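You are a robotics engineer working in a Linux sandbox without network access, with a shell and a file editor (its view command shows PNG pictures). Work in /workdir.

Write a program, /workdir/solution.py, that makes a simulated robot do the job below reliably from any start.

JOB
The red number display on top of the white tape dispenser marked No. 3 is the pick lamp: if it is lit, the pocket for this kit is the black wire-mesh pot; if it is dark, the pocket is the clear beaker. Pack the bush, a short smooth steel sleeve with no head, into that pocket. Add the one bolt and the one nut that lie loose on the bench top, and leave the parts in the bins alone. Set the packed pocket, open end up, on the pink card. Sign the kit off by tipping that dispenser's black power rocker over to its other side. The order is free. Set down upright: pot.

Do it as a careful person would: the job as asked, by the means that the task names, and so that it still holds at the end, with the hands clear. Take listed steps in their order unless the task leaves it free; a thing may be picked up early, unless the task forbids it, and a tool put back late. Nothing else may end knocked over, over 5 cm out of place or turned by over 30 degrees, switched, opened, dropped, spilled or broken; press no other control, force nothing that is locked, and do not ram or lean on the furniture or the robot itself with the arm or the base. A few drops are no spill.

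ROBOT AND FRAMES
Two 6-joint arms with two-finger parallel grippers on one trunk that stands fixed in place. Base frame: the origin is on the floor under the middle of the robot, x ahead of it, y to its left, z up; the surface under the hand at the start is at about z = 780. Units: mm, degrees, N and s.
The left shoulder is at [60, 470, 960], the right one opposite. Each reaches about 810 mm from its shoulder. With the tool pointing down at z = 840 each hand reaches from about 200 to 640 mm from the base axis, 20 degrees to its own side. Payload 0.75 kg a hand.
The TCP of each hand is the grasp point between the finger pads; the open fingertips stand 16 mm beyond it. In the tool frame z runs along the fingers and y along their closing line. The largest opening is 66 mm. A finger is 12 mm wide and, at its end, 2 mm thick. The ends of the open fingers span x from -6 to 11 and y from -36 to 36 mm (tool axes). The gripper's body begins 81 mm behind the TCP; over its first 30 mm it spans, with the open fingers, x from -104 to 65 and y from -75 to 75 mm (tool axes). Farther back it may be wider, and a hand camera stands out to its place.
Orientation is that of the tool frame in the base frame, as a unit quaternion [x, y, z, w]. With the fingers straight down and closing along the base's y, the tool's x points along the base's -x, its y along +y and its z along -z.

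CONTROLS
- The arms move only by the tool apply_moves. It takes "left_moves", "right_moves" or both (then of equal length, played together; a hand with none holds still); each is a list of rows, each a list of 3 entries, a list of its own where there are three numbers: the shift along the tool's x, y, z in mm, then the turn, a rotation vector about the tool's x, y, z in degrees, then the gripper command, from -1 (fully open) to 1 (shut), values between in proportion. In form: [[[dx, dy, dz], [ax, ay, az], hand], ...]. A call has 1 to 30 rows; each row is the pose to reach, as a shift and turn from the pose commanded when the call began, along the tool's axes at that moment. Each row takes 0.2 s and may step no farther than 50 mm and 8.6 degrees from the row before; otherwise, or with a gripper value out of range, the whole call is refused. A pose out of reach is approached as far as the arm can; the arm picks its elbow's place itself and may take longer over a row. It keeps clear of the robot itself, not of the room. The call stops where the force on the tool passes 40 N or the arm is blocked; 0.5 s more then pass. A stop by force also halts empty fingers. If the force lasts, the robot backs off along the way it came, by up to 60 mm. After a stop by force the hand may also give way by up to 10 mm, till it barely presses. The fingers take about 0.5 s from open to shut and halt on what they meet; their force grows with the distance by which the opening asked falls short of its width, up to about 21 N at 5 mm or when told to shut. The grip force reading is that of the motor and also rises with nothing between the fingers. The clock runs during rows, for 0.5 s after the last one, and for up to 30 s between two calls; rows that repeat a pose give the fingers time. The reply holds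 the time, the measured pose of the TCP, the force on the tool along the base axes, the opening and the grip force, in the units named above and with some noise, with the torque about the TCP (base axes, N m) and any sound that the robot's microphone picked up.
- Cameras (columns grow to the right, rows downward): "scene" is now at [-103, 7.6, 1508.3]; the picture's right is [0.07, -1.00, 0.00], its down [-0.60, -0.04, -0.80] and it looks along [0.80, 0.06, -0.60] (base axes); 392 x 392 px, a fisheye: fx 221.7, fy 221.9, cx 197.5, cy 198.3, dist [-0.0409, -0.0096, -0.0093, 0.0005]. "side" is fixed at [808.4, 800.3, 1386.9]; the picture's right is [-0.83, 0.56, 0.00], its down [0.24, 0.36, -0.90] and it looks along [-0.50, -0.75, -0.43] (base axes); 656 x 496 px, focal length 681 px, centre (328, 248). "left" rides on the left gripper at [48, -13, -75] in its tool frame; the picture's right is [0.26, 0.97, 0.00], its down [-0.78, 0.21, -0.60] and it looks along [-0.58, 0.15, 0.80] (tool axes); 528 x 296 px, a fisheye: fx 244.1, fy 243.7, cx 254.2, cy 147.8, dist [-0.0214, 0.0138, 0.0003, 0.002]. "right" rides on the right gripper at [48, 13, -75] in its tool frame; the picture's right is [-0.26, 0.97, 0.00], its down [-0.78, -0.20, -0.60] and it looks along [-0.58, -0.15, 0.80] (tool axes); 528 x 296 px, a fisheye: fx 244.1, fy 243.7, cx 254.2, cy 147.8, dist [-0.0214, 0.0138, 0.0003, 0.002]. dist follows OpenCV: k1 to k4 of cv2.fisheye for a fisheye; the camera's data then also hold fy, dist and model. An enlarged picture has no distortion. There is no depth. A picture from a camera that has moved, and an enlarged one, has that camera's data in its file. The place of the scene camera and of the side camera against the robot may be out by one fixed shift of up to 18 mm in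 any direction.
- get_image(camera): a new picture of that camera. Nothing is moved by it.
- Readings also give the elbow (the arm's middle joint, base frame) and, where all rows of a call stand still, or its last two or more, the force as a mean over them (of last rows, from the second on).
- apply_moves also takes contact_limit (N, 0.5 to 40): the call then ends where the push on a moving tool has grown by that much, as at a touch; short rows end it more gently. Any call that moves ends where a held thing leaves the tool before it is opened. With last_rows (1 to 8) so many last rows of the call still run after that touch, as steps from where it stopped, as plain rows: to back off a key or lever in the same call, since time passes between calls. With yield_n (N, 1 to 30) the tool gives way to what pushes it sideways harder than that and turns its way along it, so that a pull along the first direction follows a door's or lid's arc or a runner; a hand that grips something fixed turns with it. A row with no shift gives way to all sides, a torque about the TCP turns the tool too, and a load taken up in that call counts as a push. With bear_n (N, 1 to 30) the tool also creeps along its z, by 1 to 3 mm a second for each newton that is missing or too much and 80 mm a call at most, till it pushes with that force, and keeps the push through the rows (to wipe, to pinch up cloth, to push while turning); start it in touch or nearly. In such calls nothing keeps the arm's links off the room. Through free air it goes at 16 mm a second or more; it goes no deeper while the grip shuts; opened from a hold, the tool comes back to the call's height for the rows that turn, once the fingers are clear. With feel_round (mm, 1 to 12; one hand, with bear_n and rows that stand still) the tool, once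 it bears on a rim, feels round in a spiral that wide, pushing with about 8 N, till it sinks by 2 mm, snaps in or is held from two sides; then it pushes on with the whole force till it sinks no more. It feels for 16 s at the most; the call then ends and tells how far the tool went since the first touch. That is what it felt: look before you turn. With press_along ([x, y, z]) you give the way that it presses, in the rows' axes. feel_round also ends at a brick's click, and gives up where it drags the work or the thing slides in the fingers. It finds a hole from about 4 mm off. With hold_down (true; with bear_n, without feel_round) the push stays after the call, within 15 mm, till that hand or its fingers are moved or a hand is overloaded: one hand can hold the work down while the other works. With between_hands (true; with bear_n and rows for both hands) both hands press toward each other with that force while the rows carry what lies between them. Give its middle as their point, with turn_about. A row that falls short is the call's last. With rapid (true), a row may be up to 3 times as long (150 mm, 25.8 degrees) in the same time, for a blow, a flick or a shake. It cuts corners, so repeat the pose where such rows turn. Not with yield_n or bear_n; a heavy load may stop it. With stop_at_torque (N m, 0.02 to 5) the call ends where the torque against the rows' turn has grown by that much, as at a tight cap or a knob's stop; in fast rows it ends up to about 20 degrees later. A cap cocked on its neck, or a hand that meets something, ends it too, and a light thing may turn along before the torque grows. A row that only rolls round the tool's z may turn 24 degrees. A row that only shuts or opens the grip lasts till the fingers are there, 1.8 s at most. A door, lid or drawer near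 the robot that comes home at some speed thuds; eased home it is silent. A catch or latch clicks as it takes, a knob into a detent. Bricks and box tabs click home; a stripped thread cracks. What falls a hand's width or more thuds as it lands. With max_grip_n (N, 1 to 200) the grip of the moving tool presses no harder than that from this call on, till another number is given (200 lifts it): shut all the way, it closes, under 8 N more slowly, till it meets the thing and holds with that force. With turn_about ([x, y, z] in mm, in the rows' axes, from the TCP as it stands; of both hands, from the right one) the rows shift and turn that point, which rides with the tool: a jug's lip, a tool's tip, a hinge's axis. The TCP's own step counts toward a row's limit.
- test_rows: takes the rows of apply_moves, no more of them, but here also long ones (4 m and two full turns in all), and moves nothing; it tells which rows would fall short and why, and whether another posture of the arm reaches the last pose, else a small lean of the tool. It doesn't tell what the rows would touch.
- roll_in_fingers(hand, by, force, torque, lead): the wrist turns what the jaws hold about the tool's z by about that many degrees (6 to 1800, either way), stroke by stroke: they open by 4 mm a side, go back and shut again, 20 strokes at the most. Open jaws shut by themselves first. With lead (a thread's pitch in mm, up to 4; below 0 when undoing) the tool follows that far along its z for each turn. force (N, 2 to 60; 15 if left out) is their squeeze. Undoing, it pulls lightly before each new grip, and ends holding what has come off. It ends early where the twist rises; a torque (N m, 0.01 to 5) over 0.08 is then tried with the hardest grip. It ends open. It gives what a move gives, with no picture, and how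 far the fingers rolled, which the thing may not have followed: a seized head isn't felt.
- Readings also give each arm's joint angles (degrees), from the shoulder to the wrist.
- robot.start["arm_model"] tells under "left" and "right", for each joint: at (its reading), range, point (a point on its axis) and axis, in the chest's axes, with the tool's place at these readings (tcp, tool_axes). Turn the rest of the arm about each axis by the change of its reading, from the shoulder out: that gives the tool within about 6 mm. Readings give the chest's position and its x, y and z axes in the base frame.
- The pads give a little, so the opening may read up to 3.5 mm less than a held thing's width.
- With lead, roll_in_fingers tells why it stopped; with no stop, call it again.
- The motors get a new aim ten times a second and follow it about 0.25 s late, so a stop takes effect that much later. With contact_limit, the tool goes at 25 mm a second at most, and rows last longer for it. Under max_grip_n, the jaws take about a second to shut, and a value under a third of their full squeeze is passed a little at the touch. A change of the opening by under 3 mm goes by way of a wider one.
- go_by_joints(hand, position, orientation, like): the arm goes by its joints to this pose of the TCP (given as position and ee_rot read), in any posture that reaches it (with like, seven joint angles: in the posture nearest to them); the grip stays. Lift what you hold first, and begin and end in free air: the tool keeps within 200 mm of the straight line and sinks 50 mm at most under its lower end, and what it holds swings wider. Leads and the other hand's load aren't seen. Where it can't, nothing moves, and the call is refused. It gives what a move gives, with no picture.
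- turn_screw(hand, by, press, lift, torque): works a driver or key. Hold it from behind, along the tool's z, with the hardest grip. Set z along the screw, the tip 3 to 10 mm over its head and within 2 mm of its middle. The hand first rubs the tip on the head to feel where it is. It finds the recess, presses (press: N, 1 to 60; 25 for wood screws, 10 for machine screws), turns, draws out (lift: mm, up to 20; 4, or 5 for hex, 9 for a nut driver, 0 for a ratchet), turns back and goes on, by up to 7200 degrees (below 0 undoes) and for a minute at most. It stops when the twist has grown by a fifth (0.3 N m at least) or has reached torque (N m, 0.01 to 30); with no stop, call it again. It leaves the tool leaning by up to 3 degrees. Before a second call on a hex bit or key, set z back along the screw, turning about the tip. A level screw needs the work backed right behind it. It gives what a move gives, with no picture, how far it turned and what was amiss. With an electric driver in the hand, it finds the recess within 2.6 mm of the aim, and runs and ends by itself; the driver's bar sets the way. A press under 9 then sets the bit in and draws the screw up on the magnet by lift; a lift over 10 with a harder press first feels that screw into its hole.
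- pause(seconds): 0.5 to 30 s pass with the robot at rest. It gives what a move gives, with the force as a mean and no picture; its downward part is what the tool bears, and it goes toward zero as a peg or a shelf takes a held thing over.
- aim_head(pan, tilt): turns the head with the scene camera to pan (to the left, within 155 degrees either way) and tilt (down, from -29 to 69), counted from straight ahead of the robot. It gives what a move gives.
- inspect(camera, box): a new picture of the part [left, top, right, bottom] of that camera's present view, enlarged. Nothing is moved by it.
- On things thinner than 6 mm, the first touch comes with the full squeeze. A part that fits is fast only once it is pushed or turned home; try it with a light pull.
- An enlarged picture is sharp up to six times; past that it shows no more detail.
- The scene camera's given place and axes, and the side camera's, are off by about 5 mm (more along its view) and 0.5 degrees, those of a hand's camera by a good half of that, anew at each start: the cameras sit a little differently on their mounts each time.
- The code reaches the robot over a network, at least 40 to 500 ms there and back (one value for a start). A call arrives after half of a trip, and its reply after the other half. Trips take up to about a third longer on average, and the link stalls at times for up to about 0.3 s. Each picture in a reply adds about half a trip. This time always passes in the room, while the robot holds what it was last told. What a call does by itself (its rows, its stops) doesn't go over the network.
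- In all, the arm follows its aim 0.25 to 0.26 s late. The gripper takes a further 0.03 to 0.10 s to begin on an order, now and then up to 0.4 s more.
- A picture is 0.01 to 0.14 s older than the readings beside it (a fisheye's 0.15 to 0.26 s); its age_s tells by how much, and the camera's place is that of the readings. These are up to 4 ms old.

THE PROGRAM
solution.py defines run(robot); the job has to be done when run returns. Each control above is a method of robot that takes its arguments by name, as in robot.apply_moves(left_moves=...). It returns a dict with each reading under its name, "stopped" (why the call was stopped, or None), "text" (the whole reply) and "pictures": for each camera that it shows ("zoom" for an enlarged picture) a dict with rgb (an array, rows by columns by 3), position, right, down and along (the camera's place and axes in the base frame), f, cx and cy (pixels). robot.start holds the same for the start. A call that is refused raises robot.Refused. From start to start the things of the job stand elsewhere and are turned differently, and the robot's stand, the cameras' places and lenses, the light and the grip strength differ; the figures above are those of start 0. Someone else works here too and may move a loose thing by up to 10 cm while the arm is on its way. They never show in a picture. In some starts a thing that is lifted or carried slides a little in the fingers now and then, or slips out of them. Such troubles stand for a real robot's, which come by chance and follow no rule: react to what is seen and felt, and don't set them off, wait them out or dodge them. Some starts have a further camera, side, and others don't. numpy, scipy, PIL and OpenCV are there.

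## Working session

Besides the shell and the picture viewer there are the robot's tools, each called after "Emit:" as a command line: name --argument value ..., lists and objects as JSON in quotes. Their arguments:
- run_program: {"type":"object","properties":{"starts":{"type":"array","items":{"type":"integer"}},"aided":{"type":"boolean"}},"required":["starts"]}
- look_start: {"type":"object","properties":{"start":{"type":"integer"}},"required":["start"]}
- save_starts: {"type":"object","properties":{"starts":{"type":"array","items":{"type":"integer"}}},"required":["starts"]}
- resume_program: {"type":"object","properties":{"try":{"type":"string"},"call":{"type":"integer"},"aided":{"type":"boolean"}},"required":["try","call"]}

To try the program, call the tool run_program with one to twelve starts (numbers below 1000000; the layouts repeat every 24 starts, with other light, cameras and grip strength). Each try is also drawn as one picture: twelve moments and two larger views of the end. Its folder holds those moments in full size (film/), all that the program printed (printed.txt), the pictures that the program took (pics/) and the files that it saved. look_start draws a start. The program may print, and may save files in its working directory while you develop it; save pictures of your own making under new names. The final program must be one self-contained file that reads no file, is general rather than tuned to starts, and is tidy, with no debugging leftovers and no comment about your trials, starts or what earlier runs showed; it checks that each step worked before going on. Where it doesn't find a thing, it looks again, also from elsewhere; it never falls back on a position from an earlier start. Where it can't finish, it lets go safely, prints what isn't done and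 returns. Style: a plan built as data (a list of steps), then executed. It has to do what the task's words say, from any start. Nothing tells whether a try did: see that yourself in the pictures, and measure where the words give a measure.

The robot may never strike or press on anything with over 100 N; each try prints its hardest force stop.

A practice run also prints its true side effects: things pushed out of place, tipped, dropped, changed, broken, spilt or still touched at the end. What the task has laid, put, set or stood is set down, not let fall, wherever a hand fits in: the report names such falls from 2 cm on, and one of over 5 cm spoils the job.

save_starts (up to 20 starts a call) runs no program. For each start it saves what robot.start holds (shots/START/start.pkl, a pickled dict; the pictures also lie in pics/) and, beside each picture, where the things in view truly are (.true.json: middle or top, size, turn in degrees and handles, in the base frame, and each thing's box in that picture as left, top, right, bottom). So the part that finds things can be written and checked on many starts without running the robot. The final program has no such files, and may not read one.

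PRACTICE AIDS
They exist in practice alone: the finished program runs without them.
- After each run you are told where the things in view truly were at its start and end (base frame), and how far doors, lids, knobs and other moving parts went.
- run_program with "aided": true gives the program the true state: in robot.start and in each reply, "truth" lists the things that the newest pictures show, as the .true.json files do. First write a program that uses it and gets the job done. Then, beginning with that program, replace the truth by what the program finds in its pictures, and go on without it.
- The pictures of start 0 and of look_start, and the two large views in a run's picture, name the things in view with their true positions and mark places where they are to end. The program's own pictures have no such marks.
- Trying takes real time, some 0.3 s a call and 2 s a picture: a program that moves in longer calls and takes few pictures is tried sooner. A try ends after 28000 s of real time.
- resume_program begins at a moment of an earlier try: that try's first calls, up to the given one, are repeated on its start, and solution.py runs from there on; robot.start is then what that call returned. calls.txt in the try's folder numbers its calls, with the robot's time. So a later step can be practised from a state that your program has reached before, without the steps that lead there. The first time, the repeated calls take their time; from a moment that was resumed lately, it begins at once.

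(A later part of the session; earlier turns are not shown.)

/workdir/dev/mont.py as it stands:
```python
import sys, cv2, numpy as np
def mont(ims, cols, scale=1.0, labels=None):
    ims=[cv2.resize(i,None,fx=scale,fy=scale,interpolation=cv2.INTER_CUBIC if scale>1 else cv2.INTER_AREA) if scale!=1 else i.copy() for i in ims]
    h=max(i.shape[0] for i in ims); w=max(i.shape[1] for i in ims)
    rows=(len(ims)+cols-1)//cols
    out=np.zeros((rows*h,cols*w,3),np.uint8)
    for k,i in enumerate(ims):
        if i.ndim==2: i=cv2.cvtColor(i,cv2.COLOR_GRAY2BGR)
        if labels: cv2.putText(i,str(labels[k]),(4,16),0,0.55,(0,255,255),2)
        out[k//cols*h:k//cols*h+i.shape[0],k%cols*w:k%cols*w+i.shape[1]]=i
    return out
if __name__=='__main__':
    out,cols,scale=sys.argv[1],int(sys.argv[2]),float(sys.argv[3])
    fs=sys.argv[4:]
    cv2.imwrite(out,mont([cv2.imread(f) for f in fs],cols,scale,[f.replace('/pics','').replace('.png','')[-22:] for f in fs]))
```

View /workdir/view/a.png

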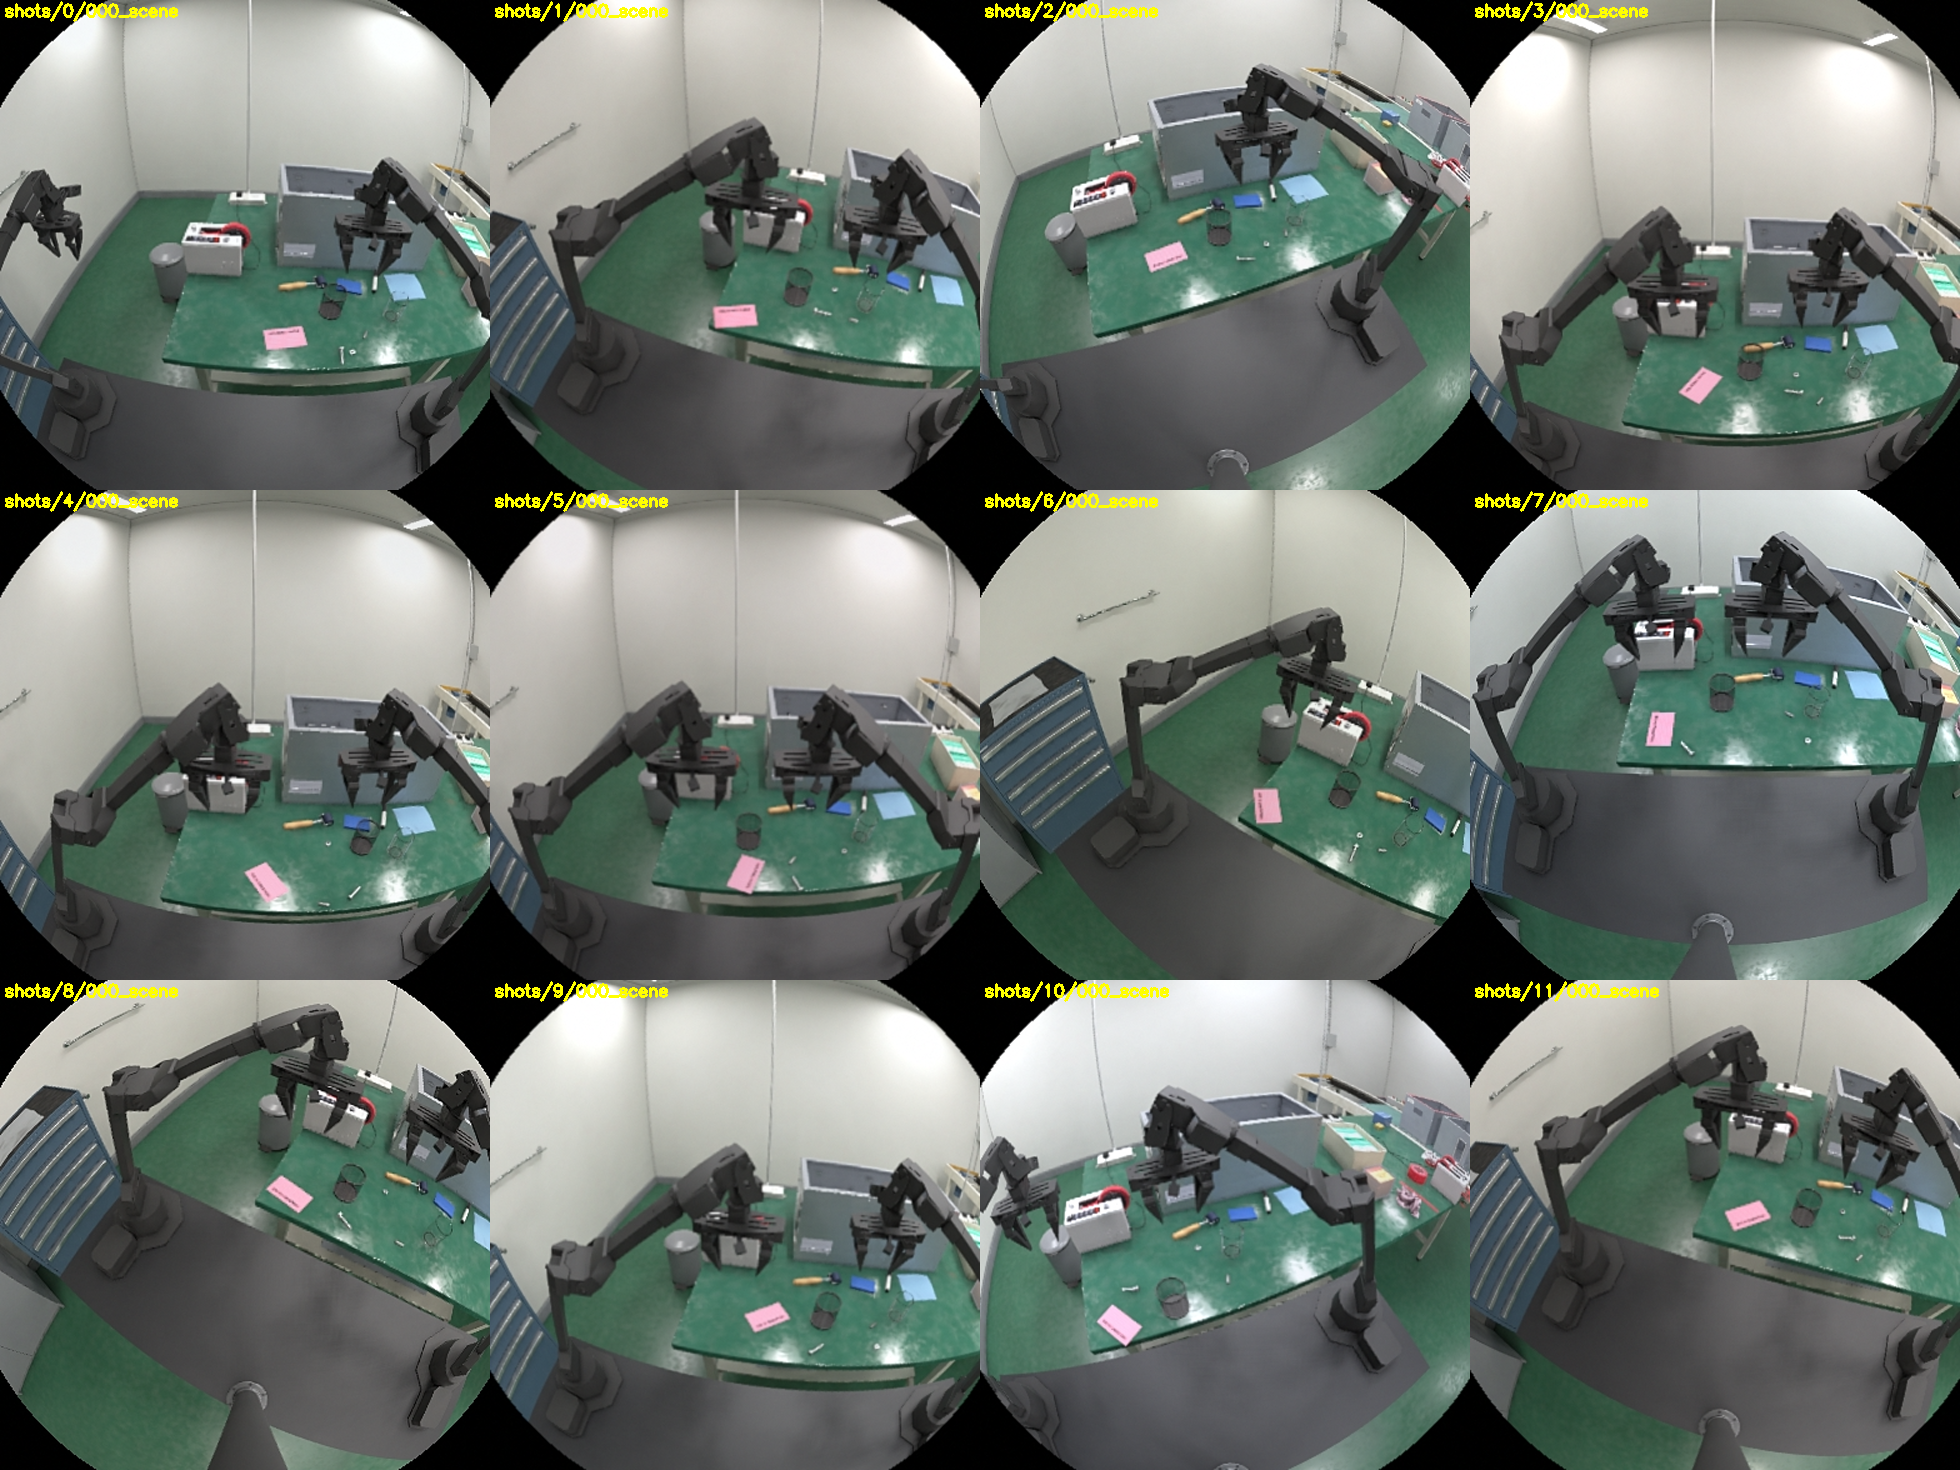

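View /workdir/view/c.png

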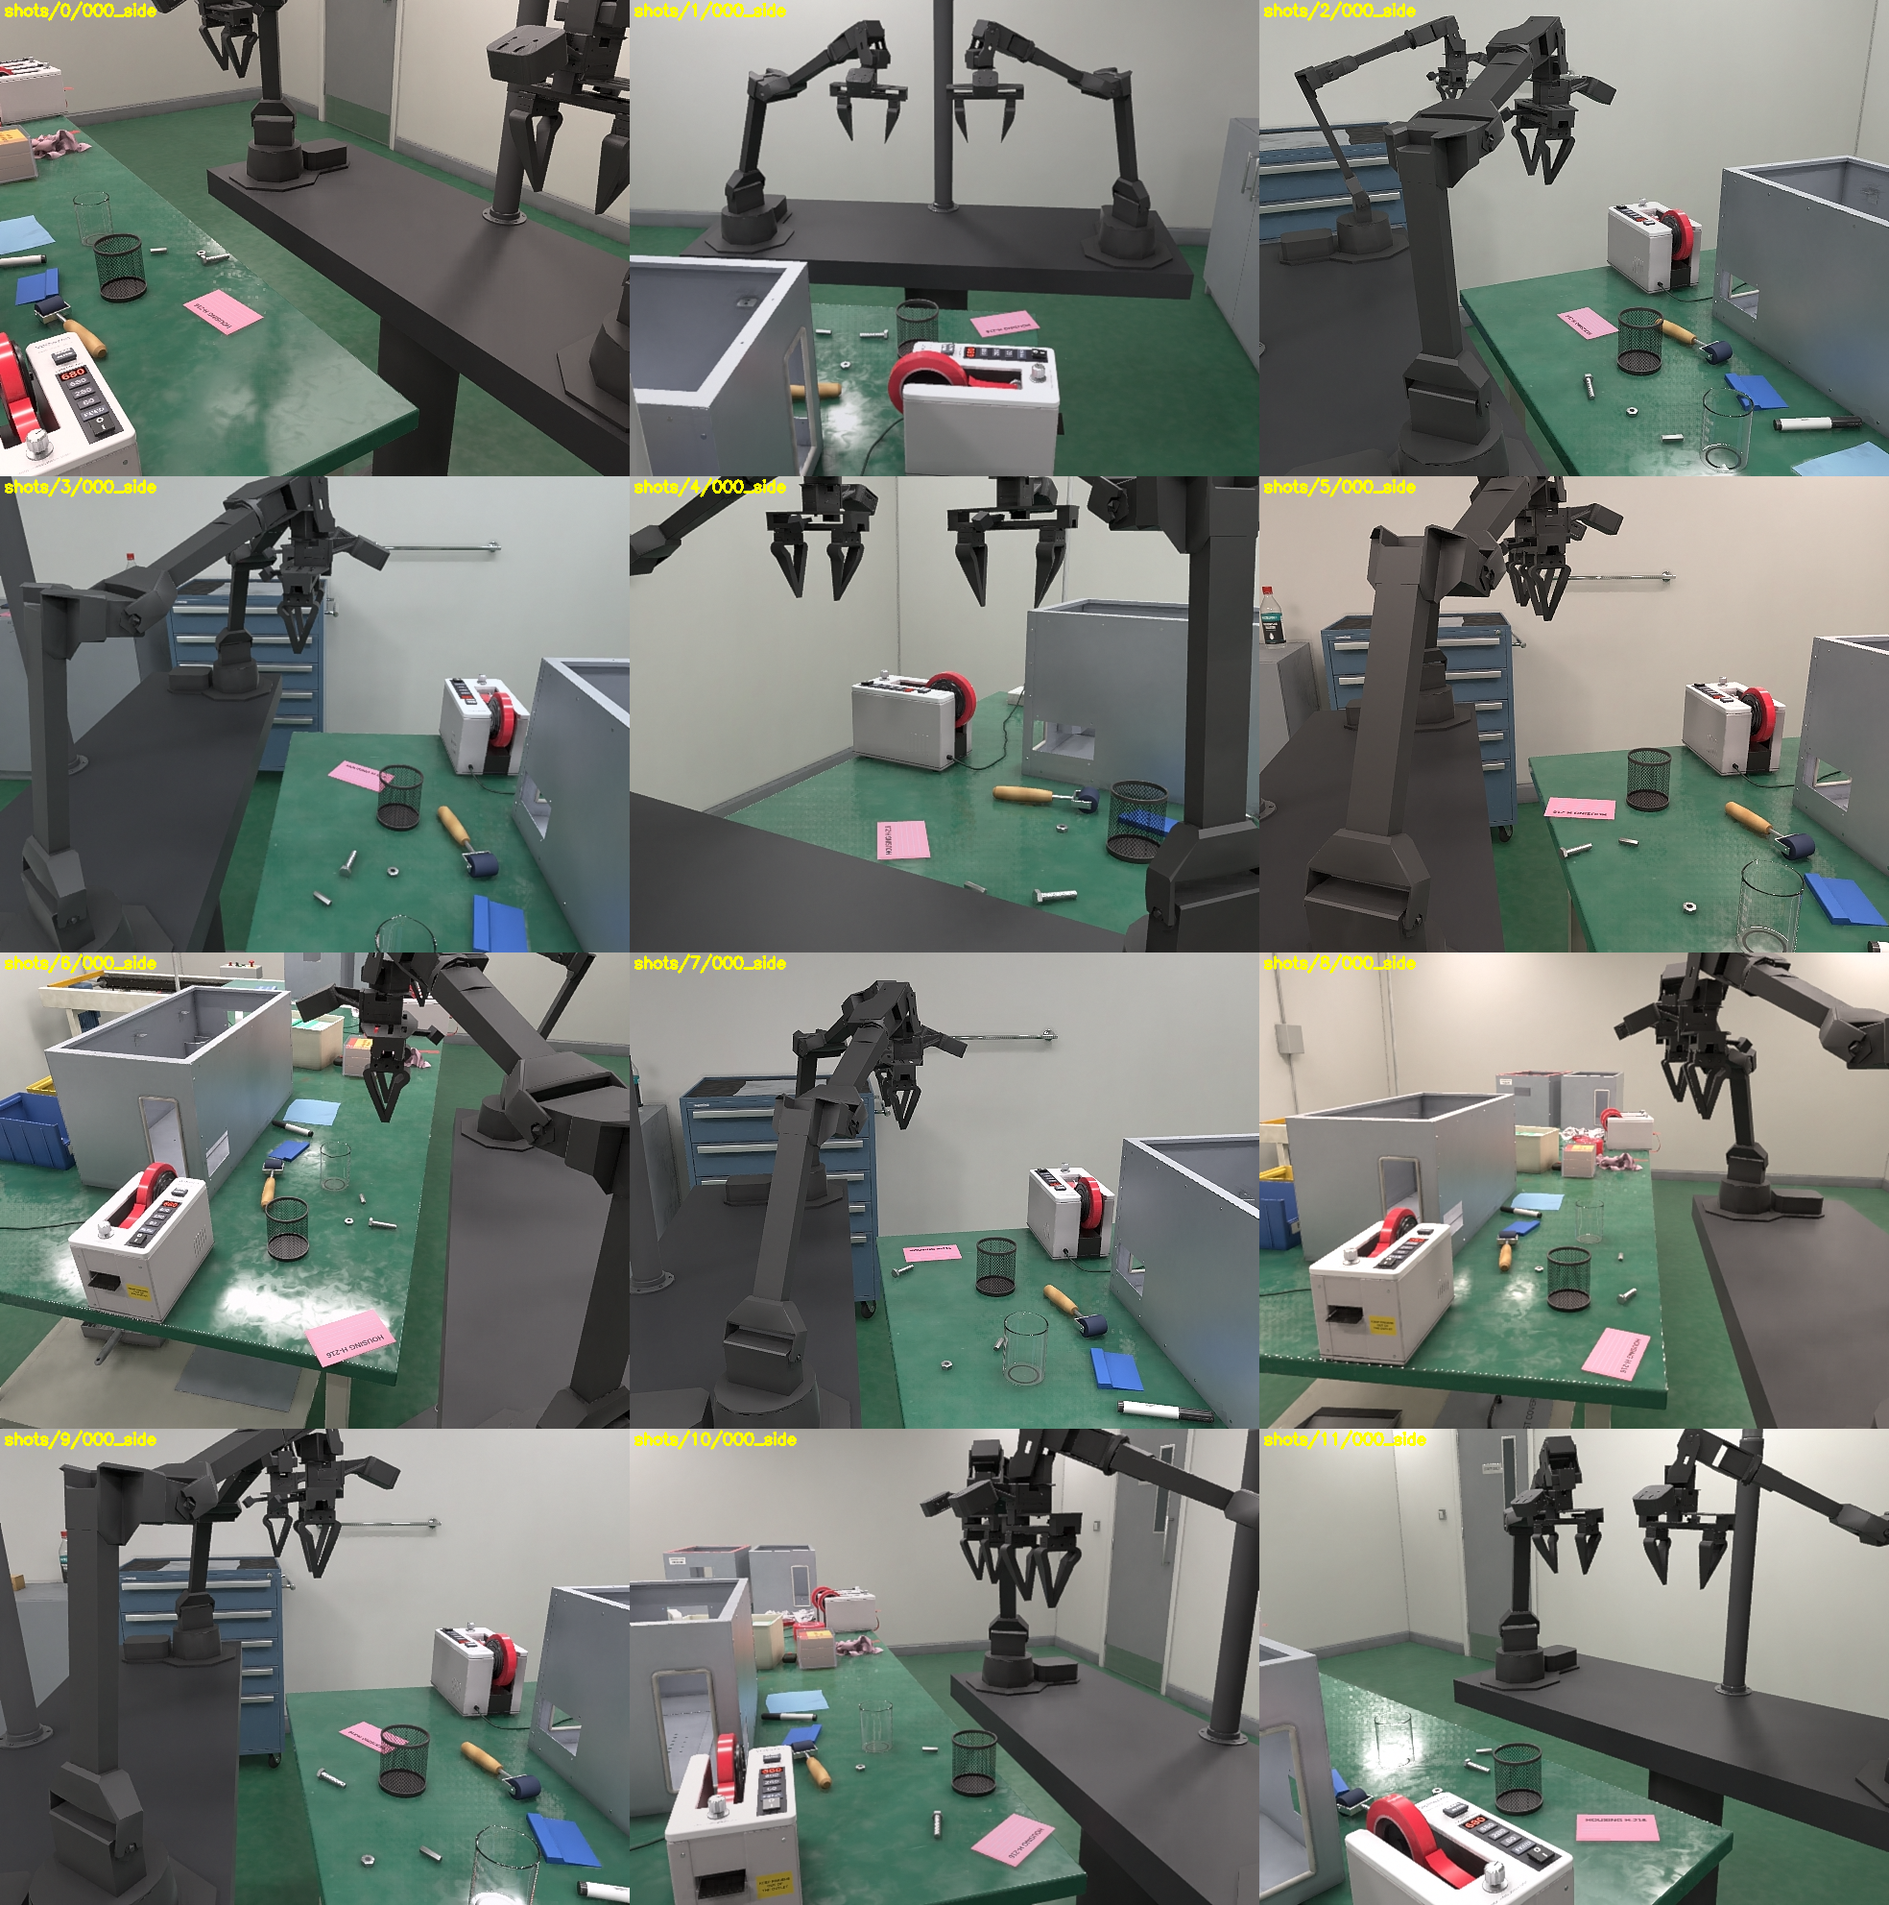

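View /workdir/view/d.png

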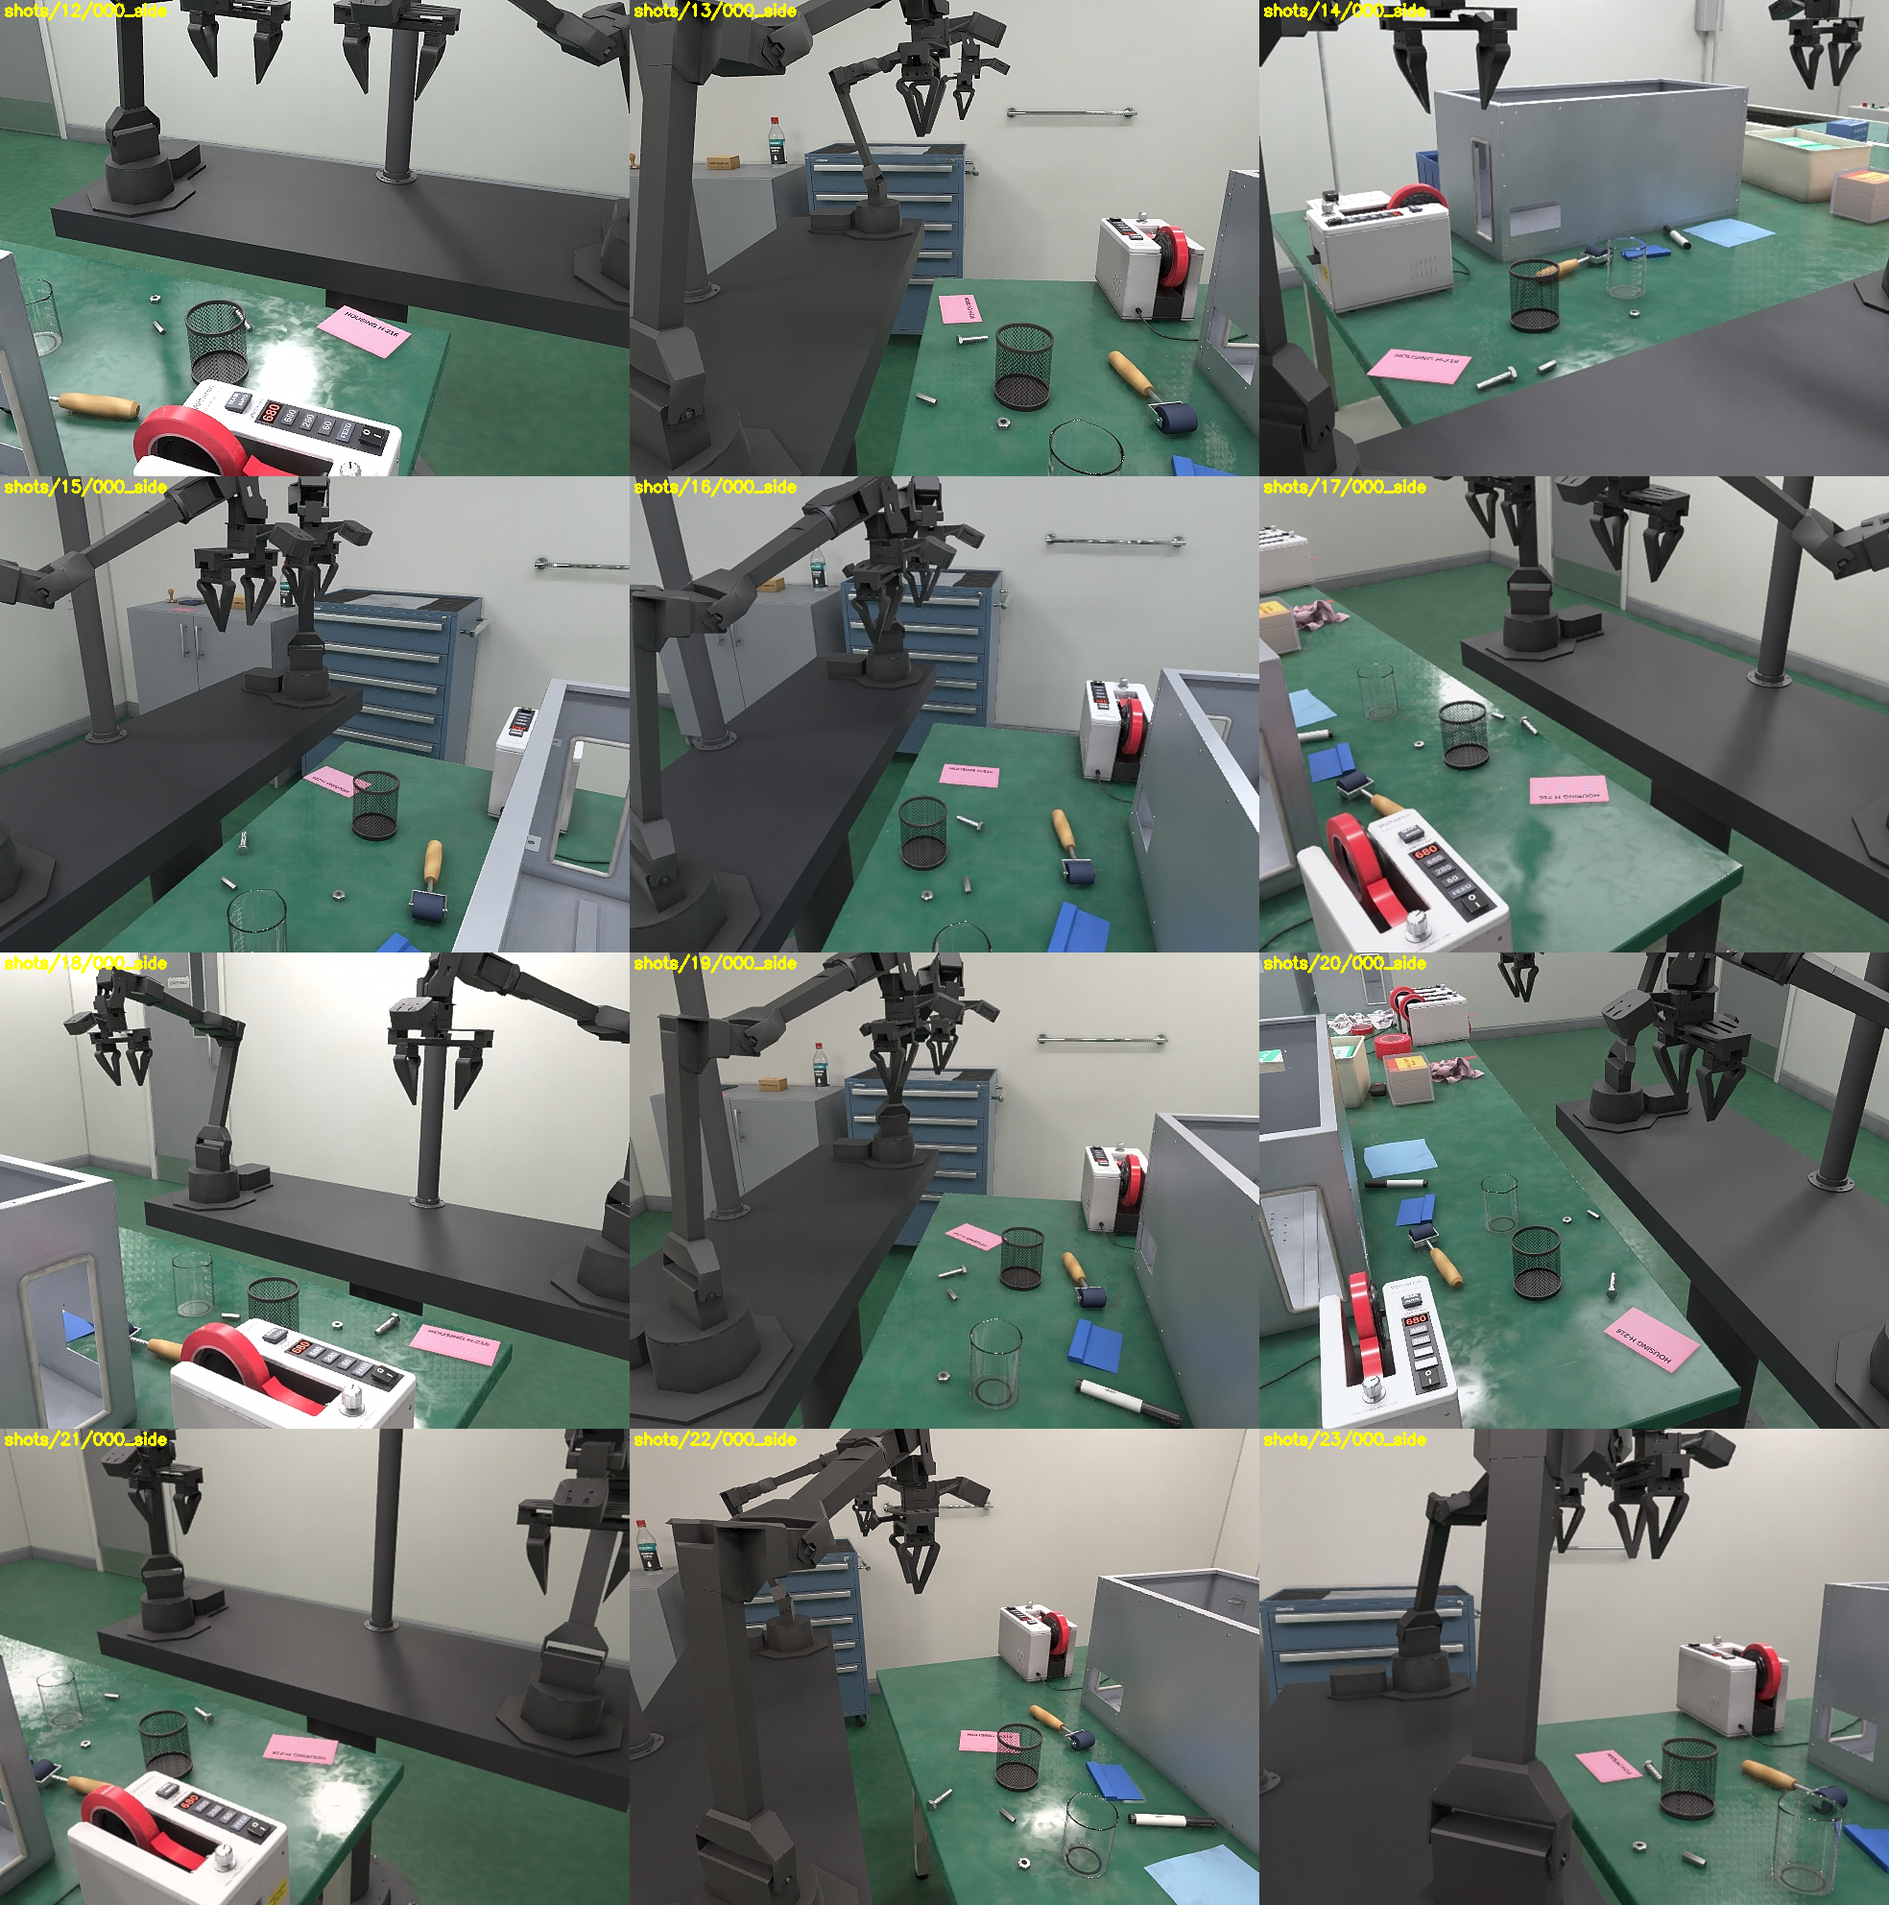

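```bash
cd /workdir; python3 dev/mont.py view/e.png 3 1.2 shots/{1,3,5,7,10,12,15,18,23}/pics/000_right.png shots/{1,6,14}/pics/000_left.png
```

```text
(no output)
```

View /workdir/view/e.png

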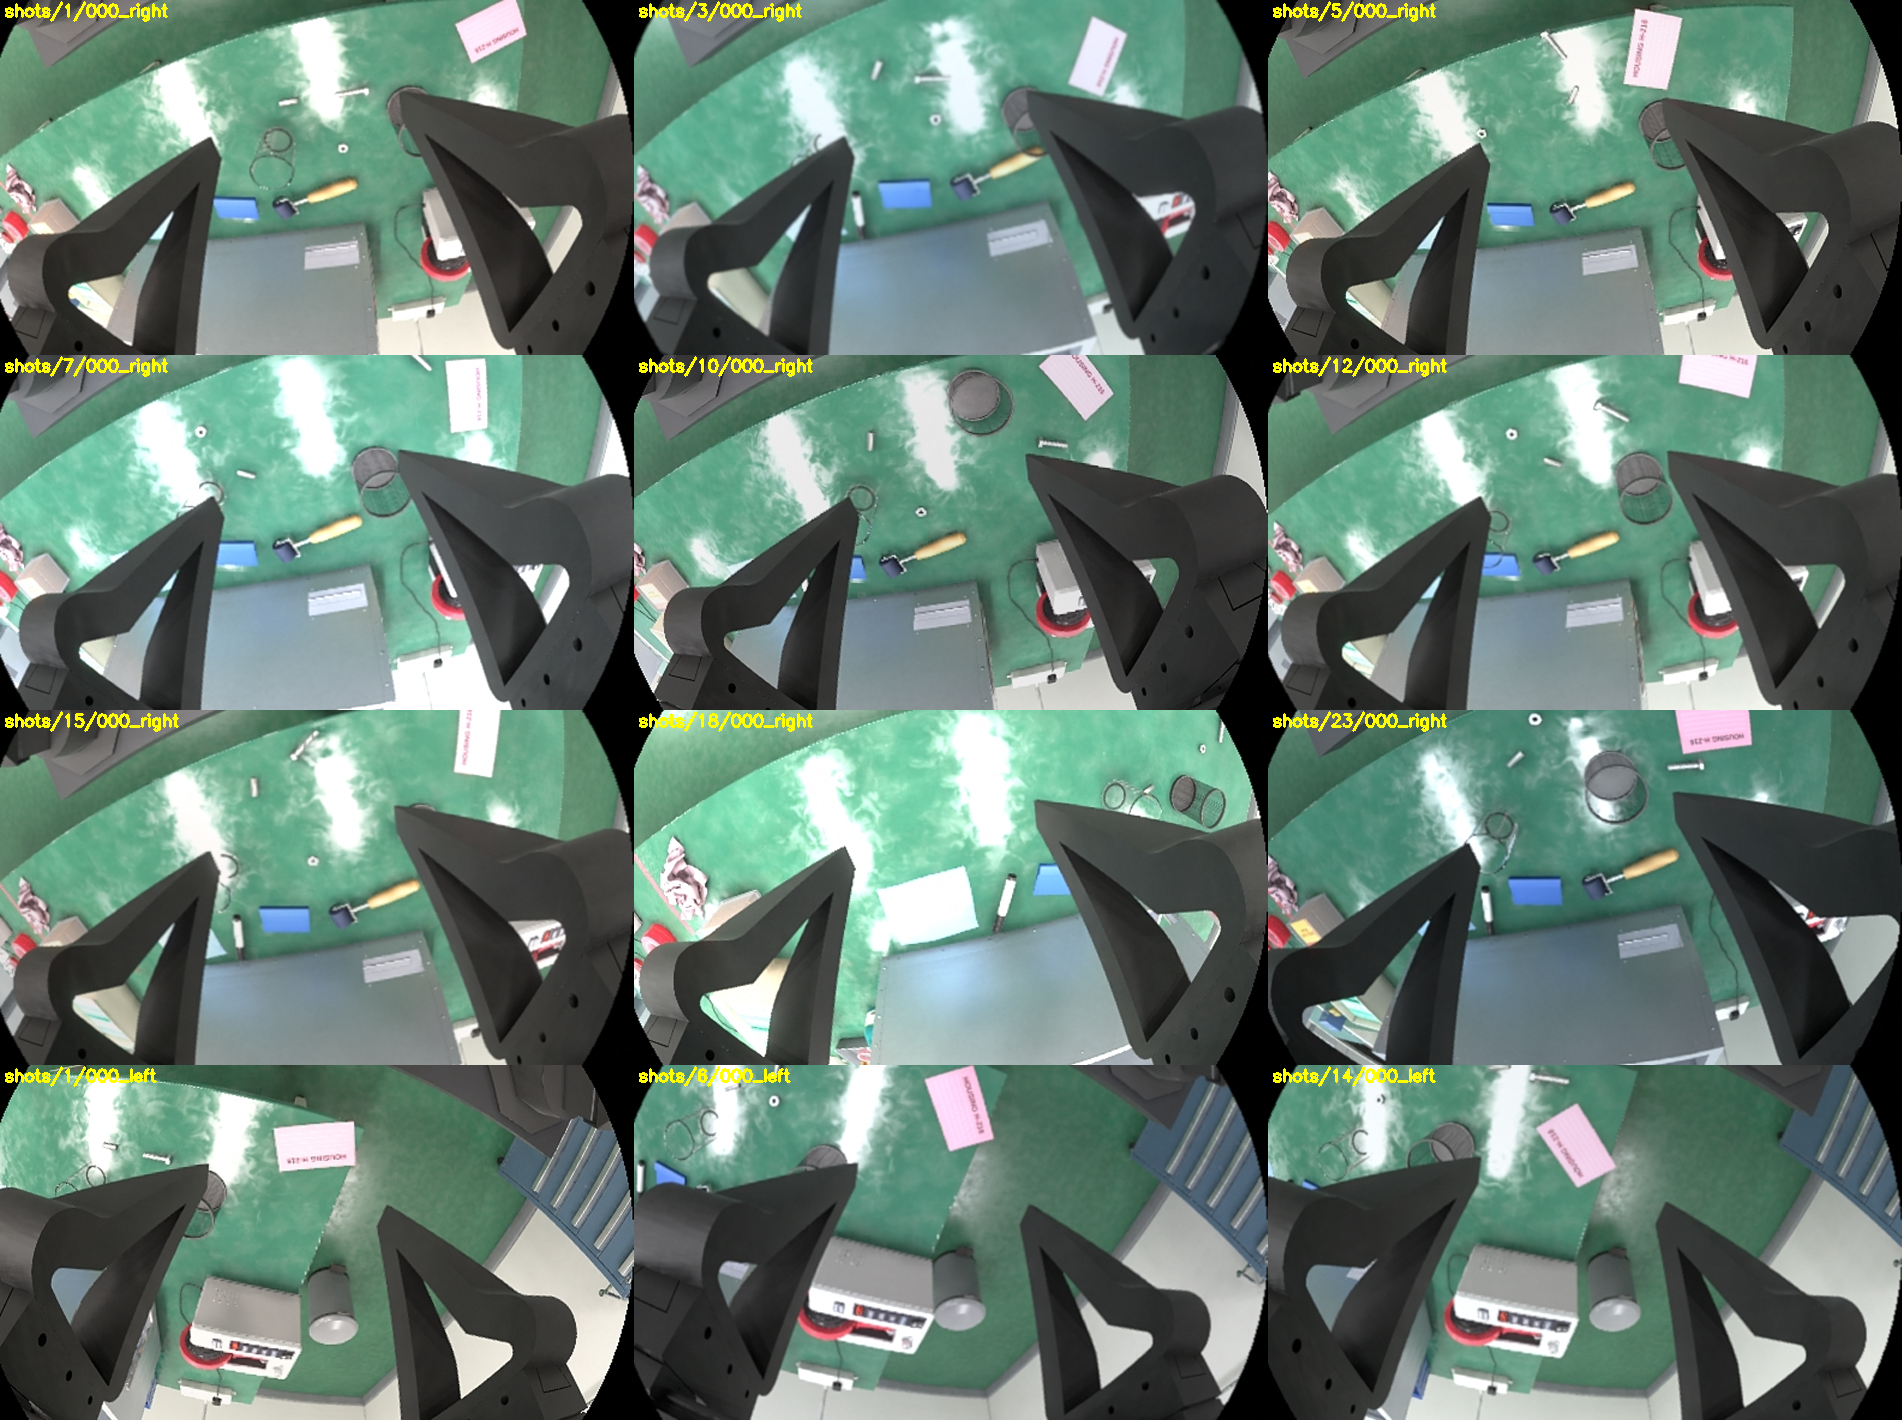

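```bash
cd /workdir; cat > solution.py <<'E'
import pickle, time
import numpy as np
from scipy.spatial.transform import Rotation as Rot
LOG=[]
def rec(tag,r):
    LOG.append((tag,r))
    print('==',tag,round(time.time()-T0,1), list(r.get('pictures',{})), r.get('stopped'))
    return r
def run(robot):
    global T0
    T0=time.time()
    s=robot.start
    rec('start',s)
    print([a for a in dir(robot) if not a.startswith('_')])
    r=rec('head',robot.aim_head(pan=0,tilt=50)); print(r['text'])
    r=rec('gl',robot.go_by_joints(hand='left',position=[300,470,1165],orientation=[0,1,0,0])); print(r['text'])
    r=rec('gr',robot.go_by_joints(hand='right',position=[250,-620,1165],orientation=[0,1,0,0])); print(r['text'])
    r=rec('img',robot.get_image(camera='scene')); print(r['text'])
    for box in ([100,100,330,270],[130,130,260,260],[200,180,265,245],[200,180,330,245],[100,110,165,175]):
        r=rec('zoom',robot.inspect(camera='scene',box=box)); print(r['text'])
        z=r['pictures']['zoom']; print({k:(v.shape if k=='rgb' else v) for k,v in z.items()})
    r=rec('gr',robot.go_by_joints(hand='right',position=[330,-200,1000],orientation=[0,1,0,0])); print(r['text'])
    r=rec('mv',robot.apply_moves(right_moves=[[[0,0,25*i],[0,0,0],-1] for i in range(1,5)])); print(r['text'])
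    r=rec('zoom',robot.inspect(camera='right',box=[150,50,380,250])); print(r['text'])
    z=r['pictures']['zoom']; print({k:(v.shape if k=='rgb' else v) for k,v in z.items()})
    r=rec('mv',robot.apply_moves(right_moves=[[[0,0,0],[0,0,0],0] for i in range(1,5)])); print(r['text'])
    r=rec('mv',robot.apply_moves(right_moves=[[[0,0,0],[0,0,0],1] for i in range(1,5)])); print(r['text'])
    r=robot.test_rows(right_moves=[[[-500,0,0],[0,0,0],1]]); print(r)
    r=rec('pause',robot.pause(seconds=0.5)); print(r['text'])
    pickle.dump(LOG,open('log.pkl','wb'))
E
```

```text
(no output)
```

Emit:
run_program --starts '[0]' --aided true

```text
start 0: the program ran to its end; ended at 19 s after 16 calls; force stops 0; side effects: none; picture: runs/003_start0/film.png
truly, at the start (base frame, mm): steel spacer middle [409.0, -343.0, 785.0], turned -24.0 degrees; pen pot middle [519.0, -233.0, 829.0], turned -28.0 degrees; bolt middle [330.0, -247.0, 789.0], turned 177.0 degrees; nut middle [343.0, -285.0, 784.0], turned 41.0 degrees; index card middle [402.0, -73.0, 781.0], turned -80.0 degrees; third dispenser power switch middle [698.0, 279.0, 939.0], turned to 7.0 degrees (shut -7.0, open 7.0)
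truly, at the end (base frame, mm): steel spacer middle [409.0, -343.0, 785.0], turned -24.0 degrees; pen pot middle [519.0, -233.0, 829.0], turned -28.0 degrees; bolt middle [330.0, -247.0, 789.0], turned 177.0 degrees; nut middle [343.0, -285.0, 784.0], turned 41.0 degrees; index card middle [402.0, -73.0, 781.0], turned -80.0 degrees; third dispenser power switch middle [698.0, 279.0, 939.0], turned to 7.0 degrees (shut -7.0, open 7.0); lab beaker middle [493.0, -469.0, 827.0], turned -90.0 degrees; pressure roller middle [632.0, -137.0, 793.0], turned -78.0 degrees; pressure roller wheel middle [649.0, -215.0, 797.0], turned to 1.3 degrees (shut 0.0, open 360.0); plastic tape applicator middle [645.0, -330.0, 785.0], turned -104.0 degrees; marker pen middle [670.0, -450.0, 789.0], turned -20.0 degrees
truly, parts that move: third dispenser power switch turns from -7 (shut) to 7 (open) degrees: 7 at the start, 7 to 7 on the way, 7 at the end; pressure roller wheel turns from 0 (shut) to 360 (open) degrees: 1.3 at the start, 1.3 to 1.3 on the way, 1.3 at the end
', 'centre': [409.0, -343.0, 785.0], 'size': [32.0, 10.0, 11.0], 'yaw': -24.0, 'tilt': 0, 'foot_top_z': [780.0, 791.0]}, {'name': 'pen pot', 'centre': [519.0, -233.0, 829.0], 'size': [80.0, 80.0, 98.0], 'yaw': -28.0, 'tilt': 0, 'foot_top_z': [780.0, 878.0]}, {'name': 'bolt', 'centre': [330.0, -247.0, 789.0], 'size': [58.0, 20.0, 17.0], 'yaw': 177.0, 'tilt': 0, 'foot_top_z': [780.0, 797.0]}, {'name': 'nut', 'centre': [343.0, -285.0, 784.0], 'size': [19.0, 16.0, 8.0], 'yaw': 41.0, 'tilt': 0, 'foot_top_z': [780.0, 788.0]}, {'name': 'index card', 'centre': [402.0, -73.0, 781.0], 'size': [127.0, 76.0, 2.0], 'yaw': -80.0, 'tilt': 0, 'foot_top_z': [780.0, 782.0]}, {'name': 'third dispenser power switch', 'centre': [698.0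, 279.0, 939.0], 'handles': [[698.0, 287.0, 940.0]], 'moves': 'turns', 'axis': [-1.0, 0.0, 0.0], 'pivot': [698.0, 279.0, 938.0], 'now': 7.0, 'shut_open': [-7.0, 7.0]}, {'name': 'lab beaker', 'centre': [493.0, -469.0, 827.0], 'size': [75.0, 71.0, 95.0], 'yaw': -90.0, 'tilt': 0, 'foot_top_z': [780.0, 875.0]}, {'name': 'pressure roller', 'centre': [632.0, -137.0, 793.0], 'size': [172.0, 49.0, 26.0], 'yaw': -78.0, 'tilt': 0, 'foot_top_z': [780.0, 807.0]}, {'name': 'pressure roller wheel', 'centre': [649.0, -215.0, 797.0], 'moves': 'turns', 'axis': [0.98, 0.21, 0.0], 'pivot': [649.0, -215.0, 797.0], 'now': 1.3, 'shut_open': [0.0, 360.0]}, {'name': 'plastic tape applicator', 'centre': [645.0, -330.0, 785.0], 'size': [100.0, 72.0, 11.0], 'yaw': -104.0, 'tilt': 0, 'foot_top_z': [780.0, 791.0]}, {'name': 'marker pen', 'centre': [670.0, -450.0, 789.0], 'size': [135.0, 20.0, 18.0], 'yaw': -20.0, 'tilt': 0, 'foot_top_z': [780.0, 798.0]}], 'pictures': {}}
== pause 19.0 [] None
time_s: 19.2
left_position: [300.3, 469.9, 1162.8]
left_ee_rot: [-0.002, 1.0, 0.001, -0.003]
left_ft_force: [-0.6, -0.4, 0.6]
left_mean force: [-0.61, -0.04, -0.31]
left_moment: [-0.01, -0.01, 0.04]
left_opening: 66.1
left_gripper_force: 0.0
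left_joint angles: [0.1, -19.0, 0.0, 89.6, -0.1, 109.8, 0.2]
left_elbow: [18.9, 470.3, 1263.9]
right_position: [329.5, -200.9, 897.6]
right_ee_rot: [0.001, 1.0, -0.005, -0.003]
right_ft_force: [-0.4, -1.3, 3.5]
right_mean force: [-0.65, -2.33, 3.94]
right_moment: [-0.1, 0.23, 0.01]
right_opening: 0.0
right_gripper_force: 16.6
right_joint angles: [45.0, 11.8, 0.0, 106.9, -0.2, 61.9, 45.1]
right_elbow: [146.0, -384.8, 1243.1]
chest position: [-0.1, -0.0, 959.8]
chest axes: [[1.0, 0.0, 0.0], [0.0, 1.0, 0.0], [0.0, 0.0, 1.0]]
head pan, tilt: [0.1, 50.1]
```

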